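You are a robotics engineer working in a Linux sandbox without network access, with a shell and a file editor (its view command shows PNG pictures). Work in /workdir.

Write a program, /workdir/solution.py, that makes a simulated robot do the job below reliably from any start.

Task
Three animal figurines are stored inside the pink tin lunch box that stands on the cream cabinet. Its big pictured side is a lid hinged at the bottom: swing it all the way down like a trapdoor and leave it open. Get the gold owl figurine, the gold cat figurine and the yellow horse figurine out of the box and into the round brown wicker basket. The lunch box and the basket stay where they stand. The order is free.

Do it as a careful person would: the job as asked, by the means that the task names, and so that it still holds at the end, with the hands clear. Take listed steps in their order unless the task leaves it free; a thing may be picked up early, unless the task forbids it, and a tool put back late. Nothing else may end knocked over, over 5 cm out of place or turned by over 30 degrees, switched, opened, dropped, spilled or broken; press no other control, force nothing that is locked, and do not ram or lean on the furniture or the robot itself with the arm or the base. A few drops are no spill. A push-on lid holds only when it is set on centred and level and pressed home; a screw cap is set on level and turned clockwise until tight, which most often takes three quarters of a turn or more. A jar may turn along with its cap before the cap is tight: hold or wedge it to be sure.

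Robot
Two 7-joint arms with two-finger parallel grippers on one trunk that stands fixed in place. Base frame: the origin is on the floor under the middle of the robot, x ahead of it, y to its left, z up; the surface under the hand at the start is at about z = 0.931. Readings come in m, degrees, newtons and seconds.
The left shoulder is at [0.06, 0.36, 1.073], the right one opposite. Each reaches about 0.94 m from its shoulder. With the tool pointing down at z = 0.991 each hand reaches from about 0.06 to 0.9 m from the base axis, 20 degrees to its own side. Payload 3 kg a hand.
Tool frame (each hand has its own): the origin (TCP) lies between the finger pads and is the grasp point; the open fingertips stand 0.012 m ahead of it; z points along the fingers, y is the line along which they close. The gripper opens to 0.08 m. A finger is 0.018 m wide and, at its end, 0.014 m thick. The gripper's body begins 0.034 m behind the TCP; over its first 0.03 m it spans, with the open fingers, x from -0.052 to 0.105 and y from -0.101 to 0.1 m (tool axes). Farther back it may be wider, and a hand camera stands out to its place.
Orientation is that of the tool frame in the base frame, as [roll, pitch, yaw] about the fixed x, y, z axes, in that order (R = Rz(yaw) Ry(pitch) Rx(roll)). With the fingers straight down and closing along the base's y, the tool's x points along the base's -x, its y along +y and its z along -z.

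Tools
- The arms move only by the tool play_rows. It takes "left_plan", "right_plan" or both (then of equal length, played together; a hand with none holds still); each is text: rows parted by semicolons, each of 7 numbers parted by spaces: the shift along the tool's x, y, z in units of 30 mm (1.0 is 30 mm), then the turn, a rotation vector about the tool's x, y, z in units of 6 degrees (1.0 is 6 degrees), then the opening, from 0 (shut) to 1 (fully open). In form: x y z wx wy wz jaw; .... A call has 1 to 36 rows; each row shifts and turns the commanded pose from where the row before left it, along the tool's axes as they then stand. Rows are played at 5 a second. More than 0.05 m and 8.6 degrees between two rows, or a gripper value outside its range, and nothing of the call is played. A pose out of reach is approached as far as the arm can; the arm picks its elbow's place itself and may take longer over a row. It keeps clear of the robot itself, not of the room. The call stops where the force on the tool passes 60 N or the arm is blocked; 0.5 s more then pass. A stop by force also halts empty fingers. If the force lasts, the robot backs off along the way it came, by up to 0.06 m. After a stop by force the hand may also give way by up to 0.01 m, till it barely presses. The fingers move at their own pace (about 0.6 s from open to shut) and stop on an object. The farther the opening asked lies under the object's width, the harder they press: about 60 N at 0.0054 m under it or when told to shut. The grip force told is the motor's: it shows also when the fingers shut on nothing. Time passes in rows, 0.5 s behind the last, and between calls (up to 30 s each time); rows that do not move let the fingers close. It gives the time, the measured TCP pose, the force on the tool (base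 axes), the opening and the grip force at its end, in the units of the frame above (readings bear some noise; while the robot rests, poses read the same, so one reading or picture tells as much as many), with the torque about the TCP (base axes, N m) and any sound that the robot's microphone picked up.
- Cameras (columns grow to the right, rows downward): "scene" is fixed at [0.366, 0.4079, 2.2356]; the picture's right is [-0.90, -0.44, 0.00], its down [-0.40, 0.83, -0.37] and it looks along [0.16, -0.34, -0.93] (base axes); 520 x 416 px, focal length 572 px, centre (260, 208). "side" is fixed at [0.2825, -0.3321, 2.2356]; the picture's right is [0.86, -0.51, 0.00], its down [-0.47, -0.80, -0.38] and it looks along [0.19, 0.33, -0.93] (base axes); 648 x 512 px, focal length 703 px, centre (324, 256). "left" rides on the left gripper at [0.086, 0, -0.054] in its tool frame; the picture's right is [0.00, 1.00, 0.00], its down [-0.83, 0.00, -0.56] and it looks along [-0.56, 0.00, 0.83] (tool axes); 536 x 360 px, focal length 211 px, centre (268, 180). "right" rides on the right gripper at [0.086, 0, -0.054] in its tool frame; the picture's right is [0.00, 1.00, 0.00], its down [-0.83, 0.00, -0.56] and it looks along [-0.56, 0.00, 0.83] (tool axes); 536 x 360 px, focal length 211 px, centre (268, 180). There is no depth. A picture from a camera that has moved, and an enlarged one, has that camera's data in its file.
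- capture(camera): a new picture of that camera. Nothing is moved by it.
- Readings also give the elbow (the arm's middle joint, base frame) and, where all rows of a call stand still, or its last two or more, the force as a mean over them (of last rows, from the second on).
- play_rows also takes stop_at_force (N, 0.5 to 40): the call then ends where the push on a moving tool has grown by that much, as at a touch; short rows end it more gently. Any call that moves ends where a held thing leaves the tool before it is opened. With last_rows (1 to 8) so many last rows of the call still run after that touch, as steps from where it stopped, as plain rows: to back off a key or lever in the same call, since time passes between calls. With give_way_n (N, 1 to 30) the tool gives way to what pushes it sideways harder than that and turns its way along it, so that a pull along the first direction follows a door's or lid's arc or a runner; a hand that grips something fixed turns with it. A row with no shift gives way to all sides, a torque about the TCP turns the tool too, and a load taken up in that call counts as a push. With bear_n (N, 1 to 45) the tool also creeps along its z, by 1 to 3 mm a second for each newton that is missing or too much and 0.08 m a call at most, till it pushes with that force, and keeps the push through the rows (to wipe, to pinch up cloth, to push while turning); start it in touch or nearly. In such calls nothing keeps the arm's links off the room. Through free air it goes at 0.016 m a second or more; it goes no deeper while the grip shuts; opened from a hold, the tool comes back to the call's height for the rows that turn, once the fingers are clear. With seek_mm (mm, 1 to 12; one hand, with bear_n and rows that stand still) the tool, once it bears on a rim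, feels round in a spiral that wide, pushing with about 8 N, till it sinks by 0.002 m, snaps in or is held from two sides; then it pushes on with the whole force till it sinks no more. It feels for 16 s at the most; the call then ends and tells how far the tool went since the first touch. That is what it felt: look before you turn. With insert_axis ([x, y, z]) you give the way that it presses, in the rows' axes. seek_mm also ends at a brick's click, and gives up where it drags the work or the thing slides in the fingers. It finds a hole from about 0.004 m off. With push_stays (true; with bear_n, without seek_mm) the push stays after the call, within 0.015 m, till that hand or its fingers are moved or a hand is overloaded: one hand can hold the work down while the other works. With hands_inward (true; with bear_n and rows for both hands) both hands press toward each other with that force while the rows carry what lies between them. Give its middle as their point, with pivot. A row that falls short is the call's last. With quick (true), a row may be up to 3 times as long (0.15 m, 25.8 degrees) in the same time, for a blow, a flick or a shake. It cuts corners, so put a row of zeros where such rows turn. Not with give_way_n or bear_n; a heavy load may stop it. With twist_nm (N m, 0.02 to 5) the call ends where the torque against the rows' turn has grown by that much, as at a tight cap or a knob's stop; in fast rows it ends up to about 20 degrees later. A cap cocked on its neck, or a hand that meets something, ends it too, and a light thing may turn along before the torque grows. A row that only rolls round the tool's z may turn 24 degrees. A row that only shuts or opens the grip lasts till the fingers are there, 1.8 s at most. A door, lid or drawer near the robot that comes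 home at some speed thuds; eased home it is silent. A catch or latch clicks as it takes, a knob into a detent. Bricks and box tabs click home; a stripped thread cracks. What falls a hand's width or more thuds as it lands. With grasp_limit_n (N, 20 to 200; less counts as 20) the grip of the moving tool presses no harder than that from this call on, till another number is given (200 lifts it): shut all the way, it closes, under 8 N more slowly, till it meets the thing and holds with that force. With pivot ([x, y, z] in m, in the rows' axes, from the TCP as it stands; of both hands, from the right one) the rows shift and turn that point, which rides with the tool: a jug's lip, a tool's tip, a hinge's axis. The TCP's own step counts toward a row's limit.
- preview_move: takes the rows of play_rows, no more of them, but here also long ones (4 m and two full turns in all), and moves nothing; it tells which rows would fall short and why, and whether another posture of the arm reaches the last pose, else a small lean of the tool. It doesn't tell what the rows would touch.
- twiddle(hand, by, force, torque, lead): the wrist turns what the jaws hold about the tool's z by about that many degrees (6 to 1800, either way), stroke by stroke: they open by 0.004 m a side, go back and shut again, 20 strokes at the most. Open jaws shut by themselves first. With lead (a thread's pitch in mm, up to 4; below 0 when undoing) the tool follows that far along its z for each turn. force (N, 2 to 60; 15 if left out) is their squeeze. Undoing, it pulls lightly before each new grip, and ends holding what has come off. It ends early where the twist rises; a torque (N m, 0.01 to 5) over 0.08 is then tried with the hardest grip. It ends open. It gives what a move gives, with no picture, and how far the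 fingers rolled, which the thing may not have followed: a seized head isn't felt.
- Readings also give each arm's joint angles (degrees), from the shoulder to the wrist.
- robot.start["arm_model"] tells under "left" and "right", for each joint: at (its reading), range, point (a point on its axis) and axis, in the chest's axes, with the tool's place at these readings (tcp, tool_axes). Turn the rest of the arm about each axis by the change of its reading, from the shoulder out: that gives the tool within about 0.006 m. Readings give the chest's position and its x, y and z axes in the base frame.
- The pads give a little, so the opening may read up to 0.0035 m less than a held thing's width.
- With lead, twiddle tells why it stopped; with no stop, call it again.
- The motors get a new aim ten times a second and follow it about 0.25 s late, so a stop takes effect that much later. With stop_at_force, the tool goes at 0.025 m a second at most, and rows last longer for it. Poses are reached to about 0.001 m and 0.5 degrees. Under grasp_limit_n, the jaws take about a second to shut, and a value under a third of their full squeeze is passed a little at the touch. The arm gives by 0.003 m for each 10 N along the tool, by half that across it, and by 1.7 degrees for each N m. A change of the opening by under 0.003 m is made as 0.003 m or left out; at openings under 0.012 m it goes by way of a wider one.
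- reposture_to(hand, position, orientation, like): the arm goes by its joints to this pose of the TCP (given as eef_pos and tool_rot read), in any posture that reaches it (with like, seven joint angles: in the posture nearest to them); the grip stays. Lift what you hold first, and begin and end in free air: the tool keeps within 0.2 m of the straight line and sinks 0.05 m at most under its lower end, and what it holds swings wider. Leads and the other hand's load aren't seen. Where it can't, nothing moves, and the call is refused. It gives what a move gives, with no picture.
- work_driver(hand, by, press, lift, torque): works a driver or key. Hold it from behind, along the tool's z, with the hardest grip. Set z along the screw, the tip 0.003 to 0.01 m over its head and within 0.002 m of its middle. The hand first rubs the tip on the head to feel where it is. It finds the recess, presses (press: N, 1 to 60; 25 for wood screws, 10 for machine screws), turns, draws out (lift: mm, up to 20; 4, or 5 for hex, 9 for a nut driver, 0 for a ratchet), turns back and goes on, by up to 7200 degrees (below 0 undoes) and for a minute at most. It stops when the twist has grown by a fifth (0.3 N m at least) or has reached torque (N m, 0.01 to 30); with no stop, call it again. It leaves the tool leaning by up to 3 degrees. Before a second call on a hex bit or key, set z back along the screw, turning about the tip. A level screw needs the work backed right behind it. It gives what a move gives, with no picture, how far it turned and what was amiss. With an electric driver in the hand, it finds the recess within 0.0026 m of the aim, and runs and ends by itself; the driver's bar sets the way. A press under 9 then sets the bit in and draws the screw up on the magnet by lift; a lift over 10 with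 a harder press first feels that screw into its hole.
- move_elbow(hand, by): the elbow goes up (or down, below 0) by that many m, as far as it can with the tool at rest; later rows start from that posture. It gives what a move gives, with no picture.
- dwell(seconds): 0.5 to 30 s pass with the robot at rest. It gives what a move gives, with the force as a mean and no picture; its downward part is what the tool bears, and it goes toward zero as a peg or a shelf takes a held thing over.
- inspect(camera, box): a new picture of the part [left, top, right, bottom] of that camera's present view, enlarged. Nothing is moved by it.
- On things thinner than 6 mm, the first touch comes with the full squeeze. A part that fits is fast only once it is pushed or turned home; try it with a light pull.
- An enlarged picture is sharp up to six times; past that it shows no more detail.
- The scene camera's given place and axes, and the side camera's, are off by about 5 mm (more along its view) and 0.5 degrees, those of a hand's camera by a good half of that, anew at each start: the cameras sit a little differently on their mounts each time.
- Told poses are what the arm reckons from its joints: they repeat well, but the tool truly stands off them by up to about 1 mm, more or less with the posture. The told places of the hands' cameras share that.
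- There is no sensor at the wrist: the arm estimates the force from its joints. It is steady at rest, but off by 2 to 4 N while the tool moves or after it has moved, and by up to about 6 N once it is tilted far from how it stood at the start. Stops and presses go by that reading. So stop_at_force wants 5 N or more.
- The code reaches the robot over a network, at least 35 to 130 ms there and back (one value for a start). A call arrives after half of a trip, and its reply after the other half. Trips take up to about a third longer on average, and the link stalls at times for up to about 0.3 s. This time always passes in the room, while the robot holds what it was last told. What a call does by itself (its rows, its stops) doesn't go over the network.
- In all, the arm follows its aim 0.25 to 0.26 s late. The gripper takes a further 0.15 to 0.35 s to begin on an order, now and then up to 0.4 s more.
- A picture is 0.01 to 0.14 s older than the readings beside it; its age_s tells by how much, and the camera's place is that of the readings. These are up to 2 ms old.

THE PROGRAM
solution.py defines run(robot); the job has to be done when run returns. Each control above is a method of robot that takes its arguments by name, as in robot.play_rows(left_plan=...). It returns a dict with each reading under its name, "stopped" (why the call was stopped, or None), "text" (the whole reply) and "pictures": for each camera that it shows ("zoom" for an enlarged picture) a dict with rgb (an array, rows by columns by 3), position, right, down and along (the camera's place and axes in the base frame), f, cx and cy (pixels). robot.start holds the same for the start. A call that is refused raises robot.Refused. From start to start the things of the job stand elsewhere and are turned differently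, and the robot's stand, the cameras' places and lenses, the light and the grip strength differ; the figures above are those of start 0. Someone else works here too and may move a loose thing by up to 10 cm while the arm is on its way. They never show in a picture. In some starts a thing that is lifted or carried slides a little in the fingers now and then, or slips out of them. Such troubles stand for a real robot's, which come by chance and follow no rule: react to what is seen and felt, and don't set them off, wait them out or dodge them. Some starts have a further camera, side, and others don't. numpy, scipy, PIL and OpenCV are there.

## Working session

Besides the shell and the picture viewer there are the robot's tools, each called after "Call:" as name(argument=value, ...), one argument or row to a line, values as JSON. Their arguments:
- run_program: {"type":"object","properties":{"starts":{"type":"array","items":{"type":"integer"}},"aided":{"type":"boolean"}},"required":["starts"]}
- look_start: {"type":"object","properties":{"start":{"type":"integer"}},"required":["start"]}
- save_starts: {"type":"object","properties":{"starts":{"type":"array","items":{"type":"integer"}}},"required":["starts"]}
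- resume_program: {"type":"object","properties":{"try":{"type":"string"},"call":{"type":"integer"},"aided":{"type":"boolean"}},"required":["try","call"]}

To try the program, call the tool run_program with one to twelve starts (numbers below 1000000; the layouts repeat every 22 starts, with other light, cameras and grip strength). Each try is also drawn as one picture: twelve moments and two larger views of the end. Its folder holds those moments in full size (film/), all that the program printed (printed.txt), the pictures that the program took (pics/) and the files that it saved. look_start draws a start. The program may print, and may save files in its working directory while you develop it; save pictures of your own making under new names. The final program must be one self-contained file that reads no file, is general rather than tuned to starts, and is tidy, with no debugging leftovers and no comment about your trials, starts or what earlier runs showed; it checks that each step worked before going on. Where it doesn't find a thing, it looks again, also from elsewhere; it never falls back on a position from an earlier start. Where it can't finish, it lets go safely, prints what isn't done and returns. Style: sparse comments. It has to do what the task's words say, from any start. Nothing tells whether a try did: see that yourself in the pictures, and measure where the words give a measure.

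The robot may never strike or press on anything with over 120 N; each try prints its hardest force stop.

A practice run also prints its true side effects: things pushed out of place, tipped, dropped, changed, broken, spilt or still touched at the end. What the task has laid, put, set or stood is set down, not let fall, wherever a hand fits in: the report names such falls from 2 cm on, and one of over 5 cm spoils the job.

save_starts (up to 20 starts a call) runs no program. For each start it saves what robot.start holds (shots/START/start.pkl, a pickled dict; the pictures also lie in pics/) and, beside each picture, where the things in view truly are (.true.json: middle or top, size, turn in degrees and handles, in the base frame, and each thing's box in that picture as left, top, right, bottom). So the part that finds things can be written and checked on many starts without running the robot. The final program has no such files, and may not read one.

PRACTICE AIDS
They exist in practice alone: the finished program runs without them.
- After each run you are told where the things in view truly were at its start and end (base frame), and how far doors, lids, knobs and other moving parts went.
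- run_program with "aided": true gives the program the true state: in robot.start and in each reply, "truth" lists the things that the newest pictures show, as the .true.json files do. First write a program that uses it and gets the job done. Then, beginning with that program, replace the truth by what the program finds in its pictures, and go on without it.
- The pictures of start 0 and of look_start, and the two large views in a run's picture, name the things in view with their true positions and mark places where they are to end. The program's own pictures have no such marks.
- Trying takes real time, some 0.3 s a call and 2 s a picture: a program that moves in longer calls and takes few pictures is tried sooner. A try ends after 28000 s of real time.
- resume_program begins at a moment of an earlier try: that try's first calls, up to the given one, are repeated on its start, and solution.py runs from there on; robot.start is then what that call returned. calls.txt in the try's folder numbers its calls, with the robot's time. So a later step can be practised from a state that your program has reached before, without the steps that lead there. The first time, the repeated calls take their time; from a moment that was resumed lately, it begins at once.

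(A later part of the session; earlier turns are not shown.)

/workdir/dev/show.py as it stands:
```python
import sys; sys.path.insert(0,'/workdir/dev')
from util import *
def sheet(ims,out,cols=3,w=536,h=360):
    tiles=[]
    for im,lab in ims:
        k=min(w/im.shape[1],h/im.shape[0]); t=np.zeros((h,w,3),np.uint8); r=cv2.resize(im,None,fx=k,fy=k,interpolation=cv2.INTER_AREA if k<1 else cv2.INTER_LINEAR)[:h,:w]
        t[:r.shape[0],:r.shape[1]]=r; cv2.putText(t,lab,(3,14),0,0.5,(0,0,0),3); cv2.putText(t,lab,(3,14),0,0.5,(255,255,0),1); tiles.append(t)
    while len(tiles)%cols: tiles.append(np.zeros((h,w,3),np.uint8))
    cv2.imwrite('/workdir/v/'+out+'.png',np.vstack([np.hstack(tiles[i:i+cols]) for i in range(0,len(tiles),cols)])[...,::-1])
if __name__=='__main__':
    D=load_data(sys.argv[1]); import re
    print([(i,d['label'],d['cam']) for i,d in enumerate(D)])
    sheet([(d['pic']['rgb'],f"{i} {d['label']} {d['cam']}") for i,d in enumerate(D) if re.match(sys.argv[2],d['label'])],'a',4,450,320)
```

```bash
cd /workdir; cat dev/t3b.py dev/t4.py dev/t5.py dev/t6.py; cat runs/007_start44/log.txt | head -120
```

```text
import sys,time; sys.path.insert(0,'/workdir/dev')
from show import *
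L=[]
for s in map(int,sys.argv[1:]):
    S=load_start(s); rig=rig_at(S); T={}
    for f in glob.glob(f'/workdir/shots/{s}/pics/*.true.json'):
        for t in json.load(open(f))['things']: T[t['name']]=t
    tb=true_box(T); bt=T['wicker basket']
    t0=time.process_time()
    views=[View(c,p,rig.balls_before(c)) for c,p in S['pictures'].items()]
    for v in views: v.tones-=v.commonest_tone(lattice(pose(0.93*UP),np.arange(0.4,0.85,0.015),np.arange(-0.4,0.3,0.015)))
    room=Room(0.93); out=[]
    cov=np.diag(np.r_[0.03,0.03,0.01,8,0.03,2,[0.005,0.005,0.01,0.5,0.5,0.5]*2,[0.003,0.003,0.004,0.3,0.3,0.3]*2]**2)
    G=guess_boxes(views,0.93,7)
    for g in G[:1]:
        R=[fit_edges(g.changed(np.array([0,0,0,yaw,0,0])),views,room,(0.025,0.018,0.012,0.008),np.diag([0.03,0.03,0.01,8,0.01,0.01])**2)[:2] for yaw in (0,-7,7)]
        g=max(R,key=lambda r:r[1])[0]
        R2=[fit_edges(replace(g,angle=a),views,room,(0.008,0.005,0.003,0.003),cov,np.zeros((4,6))) for a in (5,8,12,16,20,88)]
        b,share,c2,off=max([r for r in R2 if r[0].angle>2.5],key=lambda r:r[1]); info=np.round([r[1] for r in R],2),[(round(r[0].angle),round(float(r[1]),2)) for r in R2]
    for v in views: v.frame=v.corrected(off[v.index])
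    room=Room(b.frame[2,3]-0.005,b); fr=shifted(b.frame,-0.005*UP); steep=[v for v in views if v.index>1 or v.frame[2,2]<-0.75]; sh=find_shelf(steep,fr); e=find_top(steep,fr)
    B=[fit_edges(g,views,room,(0.02,0.012,0.006,0.004),np.diag([0.03,0.03,0.005,0.006])**2)[:2] for g in guess_baskets(views,room.table)[:2]]
    k=B[0][0]
    print(s,((to_local(tb.frame,sh[:3,3])[:2]-SHELF_TRUE[s%22])*1000).round(),(np.array(e)-np.array(SHELF_TRUE[s%22])[[0,0,1]]).round(2),round(e[0],2),end=' | ' if s%2==0 else '\n')
    L+=[(overlay(S['pictures'][CAMERAS[v.index]]['rgb'],v,[b,k],room),f'{s}') for v in views]
sheet(L[:12],'a',4,500,360)
import sys,time,re; sys.path.insert(0,'/workdir/dev')
from show import *
names=['HALF','FRONT','BACK','TOP','LID','WALL','LIDA','LIDB','LHALF']
old=Box.changed
def changed(s,by):
    b=old(s,by)
    for n,d in zip(names,by[6:]): setattr(b,n,getattr(s,n)+d)
    return b
Box.changed=changed
bn=['TAPER','WALL','DROP','LIP']
oldb=Basket.changed
def changedb(s,by):
    b=oldb(s,by)
    for n,d in zip(bn,by[4:]): setattr(b,n,getattr(s,n)+d)
    return b
Basket.changed=changedb
print(names)
CAM=[0.004,0.004,0.008,0.35,0.35,0.35]*2+[0.002,0.002,0.004,0.2,0.2,0.2]*2
L=[]
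OFF={}
for run in ['006_start3']+[f'007_start{s}' for s in (44,49,51,52,56,62,63)]:
    D=load_data(run)
    for pat in ('start|shut|gap','opened|inside|out_readyfull_horse'):
        X=[d for d in D if re.match(pat,d['label'])]
        views=[View(d['cam'],d['pic'],rig_of(d).balls_before(d['cam'])) for d in X]; room=true_room(X[-1]['truth']); tb=room.box
        tb.scale=(X[-1]['truth']['lunch box']['foot_top_z'][1]-room.table)/0.2055
        cov=np.diag(np.r_[0.0007,0.0007,0.0007,0.5,0.0001,0.05,[0.003]*9,CAM]**2)
        b,share,c,off=fit_edges(tb,views,room,(0.006,0.005,0.003,0.002,0.002),cov,np.zeros((4,6)))
        print(run,pat[:4],'%.2f %.3f'%(share,tb.scale),box_err(b,tb)[:4],np.round([1000*getattr(b,n) for n in names],1),(off[2:]*([1000]*3+[1]*3)).round(1).ravel())
    OFF[run]=off
    if run[-2:] in('62','52'): L+=[(overlay(d['pic']['rgb'],v,[b],room,2),d['label']) for d,v in list(zip(X,views))[:4:1] if d['label']!='inside']
    X=[d for d in D if re.match('start|shutfull|insidefull|basket',d['label'])]
    views=[View(d['cam'],d['pic'],rig_of(d).balls_before(d['cam'])) for d in X]
    for v in views: v.frame=v.corrected(off[v.index])
    k,share,_,_=fit_edges(room.basket,views,room,(0.006,0.004,0.003,0.002),np.diag([0.003,0.003,0.003,0.003,0.05,0.002,0.002,0.002])**2)
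    print('    basket %.2f'%share,(np.r_[k.foot[:2]-room.basket.foot[:2],k.radius-room.basket.radius,k.height-room.basket.height]*1000).round(1),np.round([1000*getattr(k,n) for n in bn],1),round(k.radius,4),round(k.height/k.radius,3))
pickle.dump(OFF,open('/tmp/off.pkl','wb'))
sheet(L,'a',3,666,500)
import sys,time,re; sys.path.insert(0,'/workdir/dev')
from show import *
INIT={'horse':[(20,6),[((0,0,42),(24,8.5,9),0),((17,0,58),(9,5,16),28),((32,0,70),(12,5,6),20),((23,4,78),(1.7,1.7,4),0),((15.5,5,23),(3,3,18),0),((-15.5,5,23),(3,3,18),0),((-23,0,37),(3,2.5,11),0),((-1,0,48),(6,8.5,4),0)]],
'cat':[(23.5,8),[((-1,0,31),(19,17.5,25),0),((6,0,66),(13.5,14.5,13.5),0),((5,9,83),(3,3.5,8),0),((15,6,21),(4,4,14),0),((-17,-13,30),(3,3,20),0)]],
'owl':[(21,8),[((0,0,31),(17,18.5,24),0),((1,0,64),(15,17,13.5),0),((1,12,78),(3,3,6.5),0),((14,8,66),(3,6,6),0)]]}
def vec(n): return np.r_[INIT[n][0],np.concatenate([np.r_[m,s,p] for m,s,p in INIT[n][1]])]
def shape(n,v):
    P=[]
    for k,r in enumerate(v[2:].reshape(-1,7)):
        q=parts((tuple(r[:3]),r[3:6],r[6]))
        if INIT[n][1][k][0][1]==0: q=parts(((r[0],0,r[2]),r[3:6],r[6]))
        P+=q[:1] if INIT[n][1][k][0][1]<0 else q
    return Shape(v[0]/1000,v[1]/1000,P,SHAPES[n].grips)
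class Multi:
    def __init__(s,n,v,inst): s.n,s.v,s.inst,s.sh=n,v,inst,shape(n,v)
    def changed(s,by):
        key=(s.v+by).tobytes()
        if key not in CACHE: CACHE[key]=Multi(s.n,s.v+by,s.inst)
        return CACHE[key]
    def outline(s,eye):
        f=s.inst[eye.tobytes()]; st,sh=s.sh.outline(to_local(f.frame,eye)/f.scale); return to_world(f.frame,st*f.scale),sh
n=sys.argv[1]; G=[]
for run in RUNS:
    D=calibrated(run); sc=np.mean([true_fig(k,D[15]['truth'][k+' figurine']).scale for k in('cat','owl')])
    X=[d for d in D if re.match(f'side_{n}|in_ready_{n}',d['label'])]
    if X: G.append([replace(true_room(X[-1]['truth']).figures[n],scale=sc),X*(3 if len(X)>1 else 1)])
    X=[d for d in D if re.match(f'inside$|out_ready_horse',d['label'])]
    G.append([replace(true_room(X[-1]['truth']).figures[n],scale=sc),X])
v=vec(n); room=Room(0)
for it in range(4):
    SHAPES[n]=shape(n,v); inst={}; views=[]; E=[]
    for f,X in G:
        g,share,_,_=fit_edges(f,[d['view'] for d in X],room,(0.004,0.003,0.002),np.diag([0.004,0.004,0.0005,0.5,0.5,8,0.002])**2)
        E.append(np.r_[to_local(f.frame,g.frame[:3,3])*1000,twist(f.frame,g.frame)[2],share])
        for d in X: inst[d['view'].eye.tobytes()]=g; views.append(d['view'])
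    print(np.mean(E,0).round(2),np.std(E,0).round(2)); CACHE={}
    sig=np.r_[1,1,np.tile([1,1,1,1,1,1,3],len(v)//7)]*0.5
    v=fit_edges(Multi(n,v,inst),views,room,(0.002,),np.diag(sig**2))[0].v
print(n,v[:2].round(1)); print(v[2:].reshape(-1,7).round(1))
import sys,time,re; sys.path.insert(0,'/workdir/dev')
from show import *
L=[]
def head(f): return to_world(f.frame,f.scale*np.array([f.shape.grips[0].point]))[0]
for run in sys.argv[2:]:
    D=calibrated(run); out=[]
    def rep(lab,X,n,sc,f,t,room):
        e=(head(f)-head(t))*1000; out.append('%s %.2f(%.0f,%.0f,%.0f|%.0f)'%(lab,sc,*e,norm(twist(t.frame,f.frame))))
        if norm(e)>5: L.extend((overlay(d['pic']['rgb'],d['view'],[f],room),run[-2:]+d['label']) for d in X)
    def test(lab,X,n,around,radius,known):
        room=true_room(X[-1]['truth']); t=room.figures[n]; room.figures={k:room.figures[k] for k in known}
        if around is None: around=t.middle+(0.03,-0.02,0)
        sc,f=find_figure(n,F[n].scale if n in F else 1.0,[d['view'] for d in X],room,around,radius); rep(lab,X,n,sc,f,t,room); return f
    def ref(lab,X,f,play):
        room=true_room(X[-1]['truth']); V=[d['view'] for d in X]; maps=[clues(v,f.name,room,f.middle) for v in V]
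        rep(lab,X,f.name,*refine_figure(f,V,maps,room,play),room.figures[f.name],room)
    X=[d for d in D if d['label']=='inside']; b=true_box(X[0]['truth']); F={}
    for n in ('cat','horse','owl'): F[n]=test('box',X,n,to_world(b.frame,np.array([[0.03,0,0.04]]))[0],0.11,list(F))
    print(run[-2:],*out)
    for n in SHAPES:
        out=[]; G=lambda lab:[d for d in D if d['label']==lab+n]; o=[k for k in SHAPES if k!=n]
        ref('outr',G('out_ready_'),F[n],0.003)
        if G('in_ready_'): test('lid',G('out_done_')+G('in_ready_'),n,None,0.2,o); ref('inr',G('in_ready_'),true_room(G('in_ready_')[0]['truth']).figures[n].shifted((0.002,0.002,0)),0.003)
        if G('in_done_'): test('bask',G('in_done_'),n,None,0.2,o)
        print('   ',n,*out)
if L: sheet(L[:16],sys.argv[1],4,480,330)
lid (10, -0.075, 1) left [ 11.  16.  13.  86.  -8.  69. -66.] 0.018203197732072525
    repo r 2.2 [0.3855, -0.3291, 1.2835] F [0.4, 2.1, 0.6] w 0.0799 q [ -1 -39   4 123   1  96   4] dq [ 0  0 -1  0  0  0  0] gap 0.072  
    repo r 3.7 [0.255, -0.4312, 1.231] F [0.8, 0.3, 0.1] w 0.0799 q [-19 -63   0 143  -1 100 -19] dq [ 1  0  0  0 -1  0  1] gap 0.072  
    repo l 5.0 [0.4177, 0.1974, 1.4369] F [-0.5, 0.1, 1.5] w 0.0799 q [ 13 -31   8 100   1  91  18] dq [0 0 0 0 0 0 0] gap 0.072  
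    repo l 6.5 [0.6235, 0.1555, 1.236] F [-1.2, -0.7, 1.6] w 0.0799 q [  8  -3  15 102 -11  66  39] dq [ 6  0 -6  0  0  0  0] gap 0.072  
    repo l 9.5 [0.6623, 0.2131, 1.2558] F [0.3, 0.0, 1.1] w 0.0799 q [ 3  6 11 86 -1 79 -2] dq [-1  0  2  0  0  0  0] gap 0.069  
    repo l 12.2 [0.6823, 0.1654, 1.2117] F [0.2, 1.1, 1.2] w 0.0799 q [  5  12  15  86  -5  74 -34] dq [-2  0  3  0 -1  0  0] gap 0.068  
    repo l 13.7 [0.6938, 0.1127, 1.166] F [0.1, 0.3, 1.5] w 0.0799 q [ 10  17  15  86  -9  69 -66] dq [-2  0  2  0 -1  0  0] gap 0.072  
    play l 14.5 [0.6938, 0.1128, 1.166] F [0.9, 0.0, 0.8] w 0.0799 q [  9  16  15  86  -8  68 -66] dq  gap 0.072  
    play l 17.6 [0.6937, 0.113, 1.166] F [0.9, 0.0, 0.8] w 0.0222 q [  9  16  15  86  -8  68 -66] dq  gap 0.072  
    play l 19.0 [0.7007, 0.1132, 1.125] F [0.4, -0.2, 2.7] w 0.0222 q [ 10  18  15  89  -9  64 -65] dq  gap 0.072  
    play l 21.1 [0.7045, 0.1135, 1.1041] F [0.1, -0.6, 2.2] w 0.0222 q [  9  19  14  91  -9  61 -65] dq  gap 0.072  
    play l 26.9 [0.5947, 0.1163, 0.9764] F [0.2, -0.8, 2.4] w 0.0799 q [ 12   7   9 133 -62  14 -13] dq  gap 0.072  
    play l 29.2 [0.5752, 0.1166, 0.9771] F [-0.3, -0.6, 2.3] w 0.0795 q [ 13   5   9 136 -63  14 -11] dq  gap 0.072  
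    play l 30.7 [0.5743, 0.1178, 1.0967] F [-0.4, -0.7, 0.9] w 0.0795 q [ 16  -9  10 136 -30  23 -41] dq  gap 0.072  
LID {'name': 'lunch box lid', 'centre': [0.651, 0.189, 0.938], 'handles': [[0.575, 0.191, 0.934]], 'moves': 'turns', 'axis': [-0.02, -1.0, 0.0], 'pivot': [0.737, 0.188, 0.936], 'now': 88.2, 'shut_open': [0.0, 90.0]}
    repo l 32.4 [0.5883, 0.1293, 1.1089] F [-1.1, -0.4, 1.8] w 0.0795 q [ 12  -8  13 132 -30  28  -8] dq [ 2  0 -2  0  0  0  0] gap 0.072  
    repo l 33.9 [0.6012, 0.1402, 1.1211] F [-0.7, -0.8, 1.4] w 0.0795 q [  8  -7  16 129 -30  32  25] dq [ 4  0 -3  0 -1  0  0] gap 0.072  
    repo l 35.4 [0.6125, 0.1514, 1.1338] F [-0.7, -1.4, 3.1] w 0.0795 q [  6  -7  18 126 -31  37  59] dq [ 6  0 -6  0 -1  1  1] gap 0.072  
    repo l 38.0 [0.6277, 0.1728, 1.121] F [-0.2, -0.7, 2.0] w 0.0795 q [  6  -6  13 128 -19  29  35] dq [0 0 0 0 0 0 0] gap 0.072  
    repo l 39.2 [0.645, 0.2055, 1.1138] F [-1.0, -0.2, 2.9] w 0.0795 q [  7  -4   8 130  -7  21  11] dq [0 0 0 0 0 0 0] gap 0.066  
    repo l 42.2 [0.499, 0.1975, 1.2519] F [0.1, -1.1, 1.3] w 0.0795 q [  9 -31  12 130  -4  56   1] dq [0 0 0 0 0 0 0] gap 0.072  
    repo l 44.1 [0.2531, 0.2774, 1.3305] F [0.6, 0.2, 0.9] w 0.0795 q [ 40 -60   1 129 -17 106  12] dq [ 49   7 -16  -1 -22   4  33] gap 0.072  
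    repo l 45.7 [0.2691, 0.3539, 1.2793] F [0.8, 0.1, 2.1] w 0.0795 q [  9 -61   1 136  -8 103  -4] dq [-1  0  0  0  0  0  0] gap 0.072  
    repo l 47.2 [0.255, 0.4308, 1.231] F [0.9, -1.4, 0.8] w 0.0795 q [-19 -63   0 143   0 100 -19] dq [1 0 0 0 0 0 1] gap 0.072  
    repo r 49.0 [0.4848, -0.2145, 1.2135] F [1.1, 0.2, 0.2] w 0.0799 q [ -7 -30  20 128  12  68 -10] dq [ 1  0 -1  0  0  0  0] gap 0.072  
out horse left planned q [ 66.  21. -50. 128.  11.  -9.  13.] [ 50.  28. -36. 119.   9.  -9.  14.] w 0.0110718954248366 0.0310718954248366 fall 0.0
    repo r 52.6 [0.2545, -0.4318, 1.2308] F [0.7, 1.9, 0.6] w 0.0799 q [-19 -63  -1 143  -1 100 -19] dq [ 1  0 -1  0 -1  0  1] gap 0.072  
    repo l 54.4 [0.3529, 0.3087, 1.3419] F [-0.6, 0.9, 0.9] w 0.0795 q [ 14 -56  -7 131   8  82  -8] dq [0 0 0 0 0 0 0] gap 0.072  
    repo l 56.0 [0.3687, 0.1619, 1.4709] F [-0.7, 0.9, 0.1] w 0.0795 q [ 46 -49 -14 120  18  63   2] dq [-2  0  1  0  1  0 -1] gap 0.072  
    repo l 56.8 [0.3687, 0.1622, 1.4707] F [-0.7, 0.8, 0.5] w 0.0795 q [ 46 -49 -14 120  18  63   2] dq [-2  0  1  0  1  0 -1] gap 0.072  
    repo l 58.5 [0.6178, 0.1219, 1.2333] F [-0.6, -0.2, 2.4] w 0.0795 q [ 54 -14 -30 124  16  27   6] dq [-2  0  2  0  2  0 -1] gap 0.072  
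    repo l 60.4 [0.708, 0.1886, 1.0393] F [-0.7, -0.6, 3.6] w 0.0795 q [ 66  21 -50 128  11  -9  12] dq [ 0  0  0  0  0  0 -1] gap 0.072  
    play l 61.1 [0.7077, 0.1874, 1.0393] F [-0.7, 0.3, 2.5] w 0.0795 q [ 67  22 -51 128  12  -9  12] dq  gap 0.072  
    play l 64.1 [0.7077, 0.1872, 1.0393] F [-0.5, -0.1, 3.0] w 0.0314 q [ 67  22 -51 128  12  -9  12] dq  gap 0.072  
    play l 65.2 [0.7261, 0.1881, 1.0232] F [-0.4, 0.0, 3.7] w 0.0314 q [ 57  24 -42 124  10 -10  13] dq  gap 0.072  
    play l 67.4 [0.7538, 0.1875, 1.0005] F [-1.6, -0.6, 2.6] w 0.0314 q [ 48  29 -34 118   9 -11  14] dq  gap 0.062  
    play l 69.8 [0.7538, 0.1877, 1.001] F [-1.4, -0.1, 2.0] w 0.01 q [ 48  29 -34 118   9 -11  14] dq  gap 0.063  
    play l 70.8 [0.7537, 0.1873, 1.0135] F [-1.2, -0.3, 0.6] w 0.01 q [ 49  28 -36 119   9 -10  13] dq  gap 0.068  
    play l 74.6 [0.5843, 0.1447, 1.0223] F [-1.3, -0.9, 2.8] w 0.01 q [110  23 -79 146  31 -14   6] dq  gap 0.072  
    play l 76.8 [0.5853, 0.1455, 1.0092] F [-1.1, -0.7, 4.7] w 0.01 q [105  23 -74 146  30 -16   8] dq  gap 0.072 stopped in row 7 (left hand): the force on the tool changed by as much as was asked; the commanded pose now lies on the row's line, as far along as the tool got {'stopped in row 7 (left hand)': "the force on the tool changed by as much as was asked; the commanded pose now lies on the row's line, as far along as the tool got"}
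    play l 78.3 [0.5853, 0.1456, 1.0092] F [-0.8, -0.7, 3.4] w 0.0229 q [105  23 -74 146  30 -16   8] dq  gap 0.072  
    play l 80.4 [0.5472, 0.1467, 1.0914] F [-1.5, -1.0, 1.2] w 0.0229 q [ 141   31 -109  149   39    0    1] dq  gap 0.072  
    play l 82.2 [0.5471, 0.1466, 1.0913] F [-1.6, -1.0, 1.2] w 0.0799 q [ 141   31 -109  149   39    0    1] dq  gap 0.072  
  expected [0.6108 0.1454 0.9419] true [0.6126 0.1448 0.94  ] -91.0 2
in horse left planned q [ 127.   25. -105.  132.   27.   38.    4.] [112.  20. -89. 132.  22.  31.   7.] w 0.0110718954248366 0.0310718954248366 fall 0
    repo l 85.4 [0.5687, 0.145, 1.064] F [-1.6, -1.5, 1.8] w 0.0799 q [ 126   26 -105  132   28   39    4] dq [0 0 0 0 1 1 0] gap 0.072  
    play l 86.2 [0.5684, 0.1462, 1.0631] F [-0.5, -0.3, 1.4] w 0.0799 q [ 127   26 -105  132   28   38    4] dq  gap 0.072  
    play l 90.1 [0.5683, 0.146, 1.0632] F [-0.2, -0.4, 1.6] w 0.0311 q [ 127   26 -105  132   28   38    4] dq  gap 0.072  
    play l 91.3 [0.5772, 0.1457, 1.0404] F [-0.4, 0.2, 1.2] w 0.0311 q [120  23 -98 132  27  35   4] dq  gap 0.072  
    play l 93.4 [0.5891, 0.1455, 1.0068] F [0.4, 0.0, 2.1] w 0.0311 q [108  22 -85 132  27  30   4] dq  gap 0.072  
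    play l 95.5 [0.589, 0.1455, 1.0067] F [0.4, 0.0, 2.1] w 0.0107 q [108  22 -85 132  27  30   4] dq  gap 0.072  
    play l 98.0 [0.5888, 0.1451, 1.112] F [-0.1, 0.3, -0.2] w 0.0107 q [ 125   26 -107  125   26   46    4] dq  gap 0.072  
    play l 101.4 [0.5842, -0.1504, 1.111] F [-0.4, 1.4, -0.2] w 0.0107 q [ 95  44 -68  82  31  63  28] dq  gap 0.072  
    play l 104.1 [0.5827, -0.1511, 1.0333] F [0.5, 1.4, 2.2] w 0.0107 q [ 95  47 -65  89  35  54  27] dq  gap 0.072  
    play l 107.5 [0.5833, -0.1511, 1.0017] F [0.6, -0.1, 5.6] w 0.0107 q [ 94  49 -62  91  36  50  26] dq  gap 0.072  
    play l 109.0 [0.5831, -0.1511, 1.0011] F [0.1, 0.4, 4.1] w 0.0229 q [ 94  49 -62  91  36  50  26] dq  gap 0.072  
    play l 111.2 [0.5659, -0.1503, 1.0974] F [-0.6, -0.1, 1.3] w 0.0229 q [ 99  42 -69  88  30  60  29] dq  gap 0.072  
    play l 113.1 [0.566, -0.1501, 1.0977] F [-1.0, 0.1, 1.3] w 0.0799 q [ 99  42 -69  88  30  60  29] dq  gap 0.072  
  expected [ 0.6064 -0.1513  0.936 ] true [ 0.6066 -0.1514  0.935 ] -92.0 0
out cat left planned q [ 36.  17. -16. 125.   8. -11.  -1.] [ 30.  26. -11. 115.   7. -10.   0.] w 0.02916022099447514 0.03716022099447514 fall 0.0
    repo l 116.2 [0.579, -0.0488, 1.0825] F [0.4, -0.2, 0.7] w 0.0799 q [ 82  14 -47 110  19  42  27] dq [-3 -1  3  0 -2  0  1] gap 0.072  
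    repo l 116.9 [0.5791, -0.0489, 1.0824] F [0.5, 0.0, 0.8] w 0.0799 q [ 82  14 -47 110  19  42  27] dq [-3 -1  3  0 -2  0  1] gap 0.072  
    repo l 118.4 [0.6676, 0.0407, 1.0499] F [-2.1, -1.3, 1.4] w 0.0799 q [ 58  16 -30 117  12  15  14] dq [-1  0  1  0 -1  0  1] gap 0.072  
    repo l 119.7 [0.7102, 0.134, 1.04] F [-1.0, -0.9, 2.5] w 0.0799 q [ 36  17 -15 125   8 -11  -1] dq [0 0 0 0 0 0 0] gap 0.072  
    play l 120.5 [0.7094, 0.1345, 1.0395] F [0.3, -0.1, 3.0] w 0.0799 q [ 38  17 -18 125   9 -10  -1] dq  gap 0.072  
    play l 124.0 [0.7093, 0.1342, 1.0396] F [0.0, -0.1, 2.6] w 0.0377 q [ 38  17 -18 125   9 -10  -1] dq  gap 0.072  
    play l 125.2 [0.728, 0.1289, 1.0226] F [-2.5, 0.0, 2.7] w 0.0377 q [ 32  21 -12 121   8 -12   0] dq  gap 0.072  
    play l 127.1 [0.7543, 0.1226, 1.0008] F [-1.4, 0.8, 2.5] w 0.0377 q [ 29  27  -9 115   7 -12   0] dq  gap 0.061  
    play l 129.4 [0.7544, 0.1231, 1.0014] F [-1.9, 0.1, 2.9] w 0.0289 q [ 28  27  -8 115   6 -12   0] dq  gap 0.061  
    play l 130.3 [0.7545, 0.122, 1.0139] F [-0.9, -0.3, -0.5] w 0.0289 q [ 30  26 -11 115   7 -10   0] dq  gap 0.062  
    play l 133.5 [0.6038, 0.1437, 1.0205] F [0.5, 0.4, 1.1] w 0.0289 q [106  33 -74 138  55  -6  -6] dq  gap 0.072  
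    play l 135.6 [0.6042, 0.1431, 1.0092] F [-1.1, 0.4, 3.6] w 0.0289 q [103  32 -70 138  54  -9  -5] dq  gap 0.072 stopped in row 6 (left hand): the force on the tool changed by as much as was asked; the commanded pose now lies on the row's line, as far along as the tool got {'stopped in row 6 (left hand)': "the force on the tool changed by as much as was asked; the commanded pose now lies on the row's line, as far along as the tool got"}
    play l 136.9 [0.6042, 0.1431, 1.0091] F [-1.0, 0.5, 3.1] w 0.0407 q [103  32 -70 138  54  -9  -5] dq  gap 0.072  
    play l 139.1 [0.5663, 0.14, 1.0907] F [0.3, 0.1, 1.9] w 0.0407 q [129  43 -98 142  54   9  -3] dq  gap 0.072  
    play l 140.8 [0.5662, 0.14, 1.091] F [-0.2, -0.5, 1.4] w 0.0795 q [129  42 -98 142  54   8  -3] dq  gap 0.072  
  expected [0.6108 0.1454 0.9419] true [0.612 0.144 0.94 ] -70.0 2
in cat left planned q [108.  19. -91. 120.  23.  52.  -9.] [ 95.  19. -76. 121.  25.  46. -10.] w 0.02916022099447514 0.049160220994475146 fall 0
    repo l 148.1 [0.6538, 0.1743, 1.1414] F [-0.8, -0.8, 1.5] w 0.0795 q [ 112   23 -100  122   38   34  -19] dq [ 0  0  0  0 -1  0  0] gap 0.072  
    repo l 148.9 [0.6535, 0.1739, 1.1413] F [-0.6, -1.6, 1.6] w 0.0795 q [ 113   23 -100  122   38   34  -19] dq [0 0 0 0 0 0 0] gap 0.072  
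    repo l 150.1 [0.595, 0.1444, 1.0693] F [0.1, 0.0, 3.1] w 0.0795 q [109  18 -91 120  23  52  -8] dq [ 0 -1  0  0 -1  0  1] gap 0.072  
    play l 150.8 [0.5963, 0.1448, 1.0696] F [-0.3, 0.0, 2.0] w 0.0795 q [108  18 -90 120  22  52  -9] dq  gap 0.072  
    play l 154.0 [0.5964, 0.145, 1.0696] F [-0.2, 0.1, 2.0] w 0.0488 q [108  18 -90 120  22  52  -9] dq  gap 0.072  
    play l 155.1 [0.5996, 0.1444, 1.0447] F [0.2, 0.3, 2.9] w 0.0488 q [102  19 -83 121  24  49 -10] dq  gap 0.072  
    play l 157.2 [0.6057, 0.1418, 1.0102] F [0.1, -0.1, 1.5] w 0.0488 q [ 94  22 -75 122  28  45 -12] dq  gap 0.072  
    play l 159.4 [0.6057, 0.1416, 1.0102] F [-0.2, -0.1, 1.5] w 0.0307 q [ 94  22 -75 122  28  45 -12] dq  gap 0.072  
    play l 161.7 [0.606, 0.1427, 1.1149] F [0.0, 0.4, -1.1] w 0.0307 q [109  17 -93 114  20  58  -7] dq  gap 0.072  
    play l 165.5 [0.5564, -0.1912, 1.1154] F [1.3, 0.5, 0.3] w 0.0307 q [ 86  44 -59  70  34  76  18] dq  gap 0.072  
    play l 168.3 [0.5557, -0.1906, 1.0355] F [0.4, -0.3, -0.6] w 0.0307 q [ 89  47 -58  79  37  66  16] dq  gap 0.072  
    play l 172.0 [0.5563, -0.1904, 1.0055] F [0.0, 1.0, 2.7] w 0.0307 q [ 88  48 -56  80  38  63  15] dq  gap 0.072 stopped in row 13 (left hand): the force on the tool changed by as much as was asked; the commanded pose now lies on the row's line, as far along as the tool got {'stopped in row 13 (left hand)': "the force on the tool changed by as much as was asked; the commanded pose now lies on the row's line, as far along as the tool got"}
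    play l 173.3 [0.5563, -0.1905, 1.0054] F [0.5, 0.7, 2.6] w 0.0407 q [ 88  48 -56  80  38  63  15] dq  gap 0.072  
    play l 175.5 [0.5479, -0.188, 1.1041] F [-0.1, 0.2, 1.4] w 0.0407 q [ 88  42 -58  74  32  73  18] dq  gap 0.072  
    play l 177.2 [0.5474, -0.1881, 1.1042] F [-0.3, 0.3, 1.4] w 0.0799 q [ 88  42 -58  74  32  73  18] dq  gap 0.072  
  expected [ 0.5621 -0.1885  0.936 ] true [ 0.56  -0.192  0.935] -71.0 0
out owl left planned q [ 85.  45. -72. 121.  66.   7. -14.] [ 73.  48. -63. 112.  67.   6. -15.] w 0.034 0.042 fall 0.0
    repo l 180.4 [0.5999, 0.0173, 1.0443] F [-0.3, -0.7, 1.4] w 0.0799 q [ 95  22 -68 116  41  41 -10] dq [-2 -2  3  0 -3 -1  2] gap 0.072  
    repo l 181.2 [0.6, 0.0171, 1.0444] F [-0.3, -0.8, 1.3] w 0.0799 q [ 95  22 -68 116  40  42  -9] dq [-2 -2  3  0 -3 -1  2] gap 0.072  
    repo l 182.9 [0.7133, 0.239, 1.0402] F [-0.6, -1.9, 2.7] w 0.0799 q [ 84  43 -70 121  63   5 -12] dq [-1 -2  1  1 -3 -2  2] gap 0.072  
    play l 183.7 [0.7121, 0.24, 1.0392] F [-0.6, -1.5, 3.7] w 0.0799 q [ 84  44 -71 121  62   5 -11] dq  gap 0.072  
    play l 187.2 [0.7121, 0.2396, 1.0391] F [-0.6, -1.8, 3.7] w 0.0422 q [ 84  44 -71 121  62   5 -11] dq  gap 0.072  
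    play l 188.4 [0.7317, 0.2436, 1.0241] F [-1.9, -1.0, 3.5] w 0.0422 q [ 78  44 -65 117  64   4 -13] dq  gap 0.072  
    play l 190.5 [0.7573, 0.251, 0.9998] F [-1.3, 0.4, 3.7] w 0.0422 q [ 69  46 -58 112  65   2 -15] dq  gap 0.060  
    play l 192.6 [0.7574, 0.2512, 0.9999] F [-0.5, -0.4, 3.7] w 0.0333 q [ 69  45 -58 112  65   2 -16] dq  gap 0.059  
    play l 193.5 [0.7567, 0.2504, 1.0153] F [0.1, 0.0, 1.3] w 0.0333 q [ 72  46 -62 113  63   4 -12] dq  gap 0.061  
    play l 197.6 [0.6073, 0.1462, 1.0206] F [0.0, 0.4, 1.3] w 0.0333 q [111  54 -82 134  63  11   5] dq  gap 0.072  
    play l 199.4 [0.6059, 0.1431, 1.0079] F [0.6, 0.3, 5.8] w 0.0333 q [110  53 -79 134  64   8   4] dq  gap 0.072  
    play l 200.9 [0.6055, 0.143, 1.0069] F [-0.4, 0.0, 3.8] w 0.0462 q [110  53 -79 134  64   8   4] dq  gap 0.072  
    play l 203.1 [0.5683, 0.1338, 1.0892] F [-1.2, 0.4, 1.3] w 0.0462 q [125  59 -97 138  56  21  10] dq  gap 0.072  
    play l 204.6 [0.5683, 0.1338, 1.0893] F [-1.1, 0.4, 1.3] w 0.0799 q [125  59 -97 138  56  21  10] dq  gap 0.072  
  expected [0.6108 0.1454 0.9419] true [0.612 0.144 0.94 ] -90.0 2
in owl right planned q [43. 29. -1. 81.  1. 60. -3.] [43. 33. -1. 82.  1. 56. -3.] w 0.034 0.054000000000000006 fall 0
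    repo l 212.0 [0.6469, -0.1256, 1.2392] F [-1.4, -0.6, 2.6] w 0.0799 q [100  37 -69 101  34  -1  14] dq [ 0  0  0  0 -1  0  1] gap 0.072  
    repo l 213.9 [0.5118, -0.0534, 1.7296] F [0.1, 1.9, 0.0] w 0.0799 q [ 75  15 -39  64  16 -23  13] dq [-1  0  3  0  3  0 -4] gap 0.072  
    repo l 215.7 [0.3876, -0.0283, 1.7188] F [0.4, 0.4, 0.2] w 0.0799 q [ 54 -18  -3  87  13  16 -11] dq [ 0  0  0  0  1 -1  0] gap 0.072  
   !! reposture_to was refused: it found no way there; nothing moved
TROUBLE owl reposture_to was refused: it found no way there; nothing moved
    play l 218.2 [0.3873, -0.0284, 1.719] F [0.4, 0.2, 0.1] w 0.0492 q [ 54 -18  -3  87  13  16 -11] dq  gap 0.072  
    play l 219.7 [0.3597, 0.0133, 1.7536] F [0.5, 0.8, -1.0] w 0.0492 q [ 53 -22  -2  84  12  23  -9] dq  gap 0.072  
{'name': 'owl figurine', 'centre': [0.612, 0.144, 0.983], 'size': [0.043, 0.041, 0.084], 'yaw': -90.0, 'tilt': 2, 'foot_top_z': [0.94, 1.026]}
    repo l 221.2 [0.5224, -0.0066, 1.4609] F [0.1, 0.5, 2.9] w 0.0492 q [ 38 -14  -1  96   6  49  15] dq [-4  0  4  0  2  0 -1] gap 0.072  
```

View /workdir/start0/pics/000_scene.png

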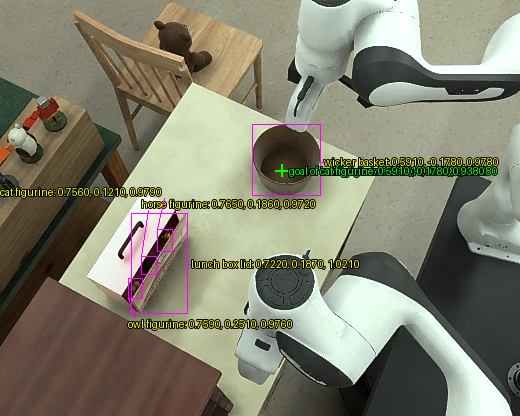

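```bash
cd /workdir && ls runs runs/007_start44 && export OMP_NUM_THREADS=1 && python dev/show.py 007_start44 'start|shut|gap|opened|inside|basket|out_ready_horse|in_ready_horse|over_horse|in_done_horse' | cut -c1-1500
```

```text
runs:
003_start0
004_start0
005_start3
006_start3
007_start44
007_start49
007_start51
007_start52
007_start54
007_start56
007_start62
007_start63

runs/007_start44:
calls.txt
data.pkl
film
film.png
log.txt
pics
printed.txt
solution.py
[(0, 'start', 'scene'), (1, 'start', 'left'), (2, 'start', 'right'), (3, 'start_box', 'scene'), (4, 'shut', 'left'), (5, 'shutfull', 'left'), (6, 'shut', 'left'), (7, 'shutfull', 'left'), (8, 'shut', 'scene'), (9, 'gap', 'left'), (10, 'opened', 'left'), (11, 'opened', 'scene'), (12, 'inside', 'left'), (13, 'insidefull', 'left'), (14, 'inside', 'left'), (15, 'insidefull', 'left'), (16, 'basket', 'right'), (17, 'basket', 'scene'), (18, 'out_ready_horse', 'left'), (19, 'out_readyfull_horse', 'left'), (20, 'out_done_horse', 'left'), (21, 'out_done_horse', 'scene'), (22, 'in_ready_horse', 'left'), (23, 'in_readyfull_horse', 'left'), (24, 'over_horse', 'left'), (25, 'over_horse', 'scene'), (26, 'in_done_horse', 'left'), (27, 'in_done_horse', 'scene'), (28, 'out_ready_cat', 'left'), (29, 'out_readyfull_cat', 'left'), (30, 'out_done_cat', 'left'), (31, 'out_done_cat', 'scene'), (32, 'in_ready_cat', 'left'), (33, 'in_readyfull_cat', 'left'), (34, 'over_cat', 'left'), (35, 'over_cat', 'scene'), (36, 'in_done_cat', 'left'), (37, 'in_done_cat', 'scene'), (38, 'out_ready_owl', 'left'), (39, 'out_readyfull_owl', 'left'), (40, 'out_done_owl', 'left'), (41, 'out_done_owl', 'scene'), (42, 'lost_owl', 'scene'), (43, 'lost_owl', 'left'), (44, 'lost_owl', 'left'), (45, 'end', 'scene'), (46, 'end_basket', 'scene')]
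```

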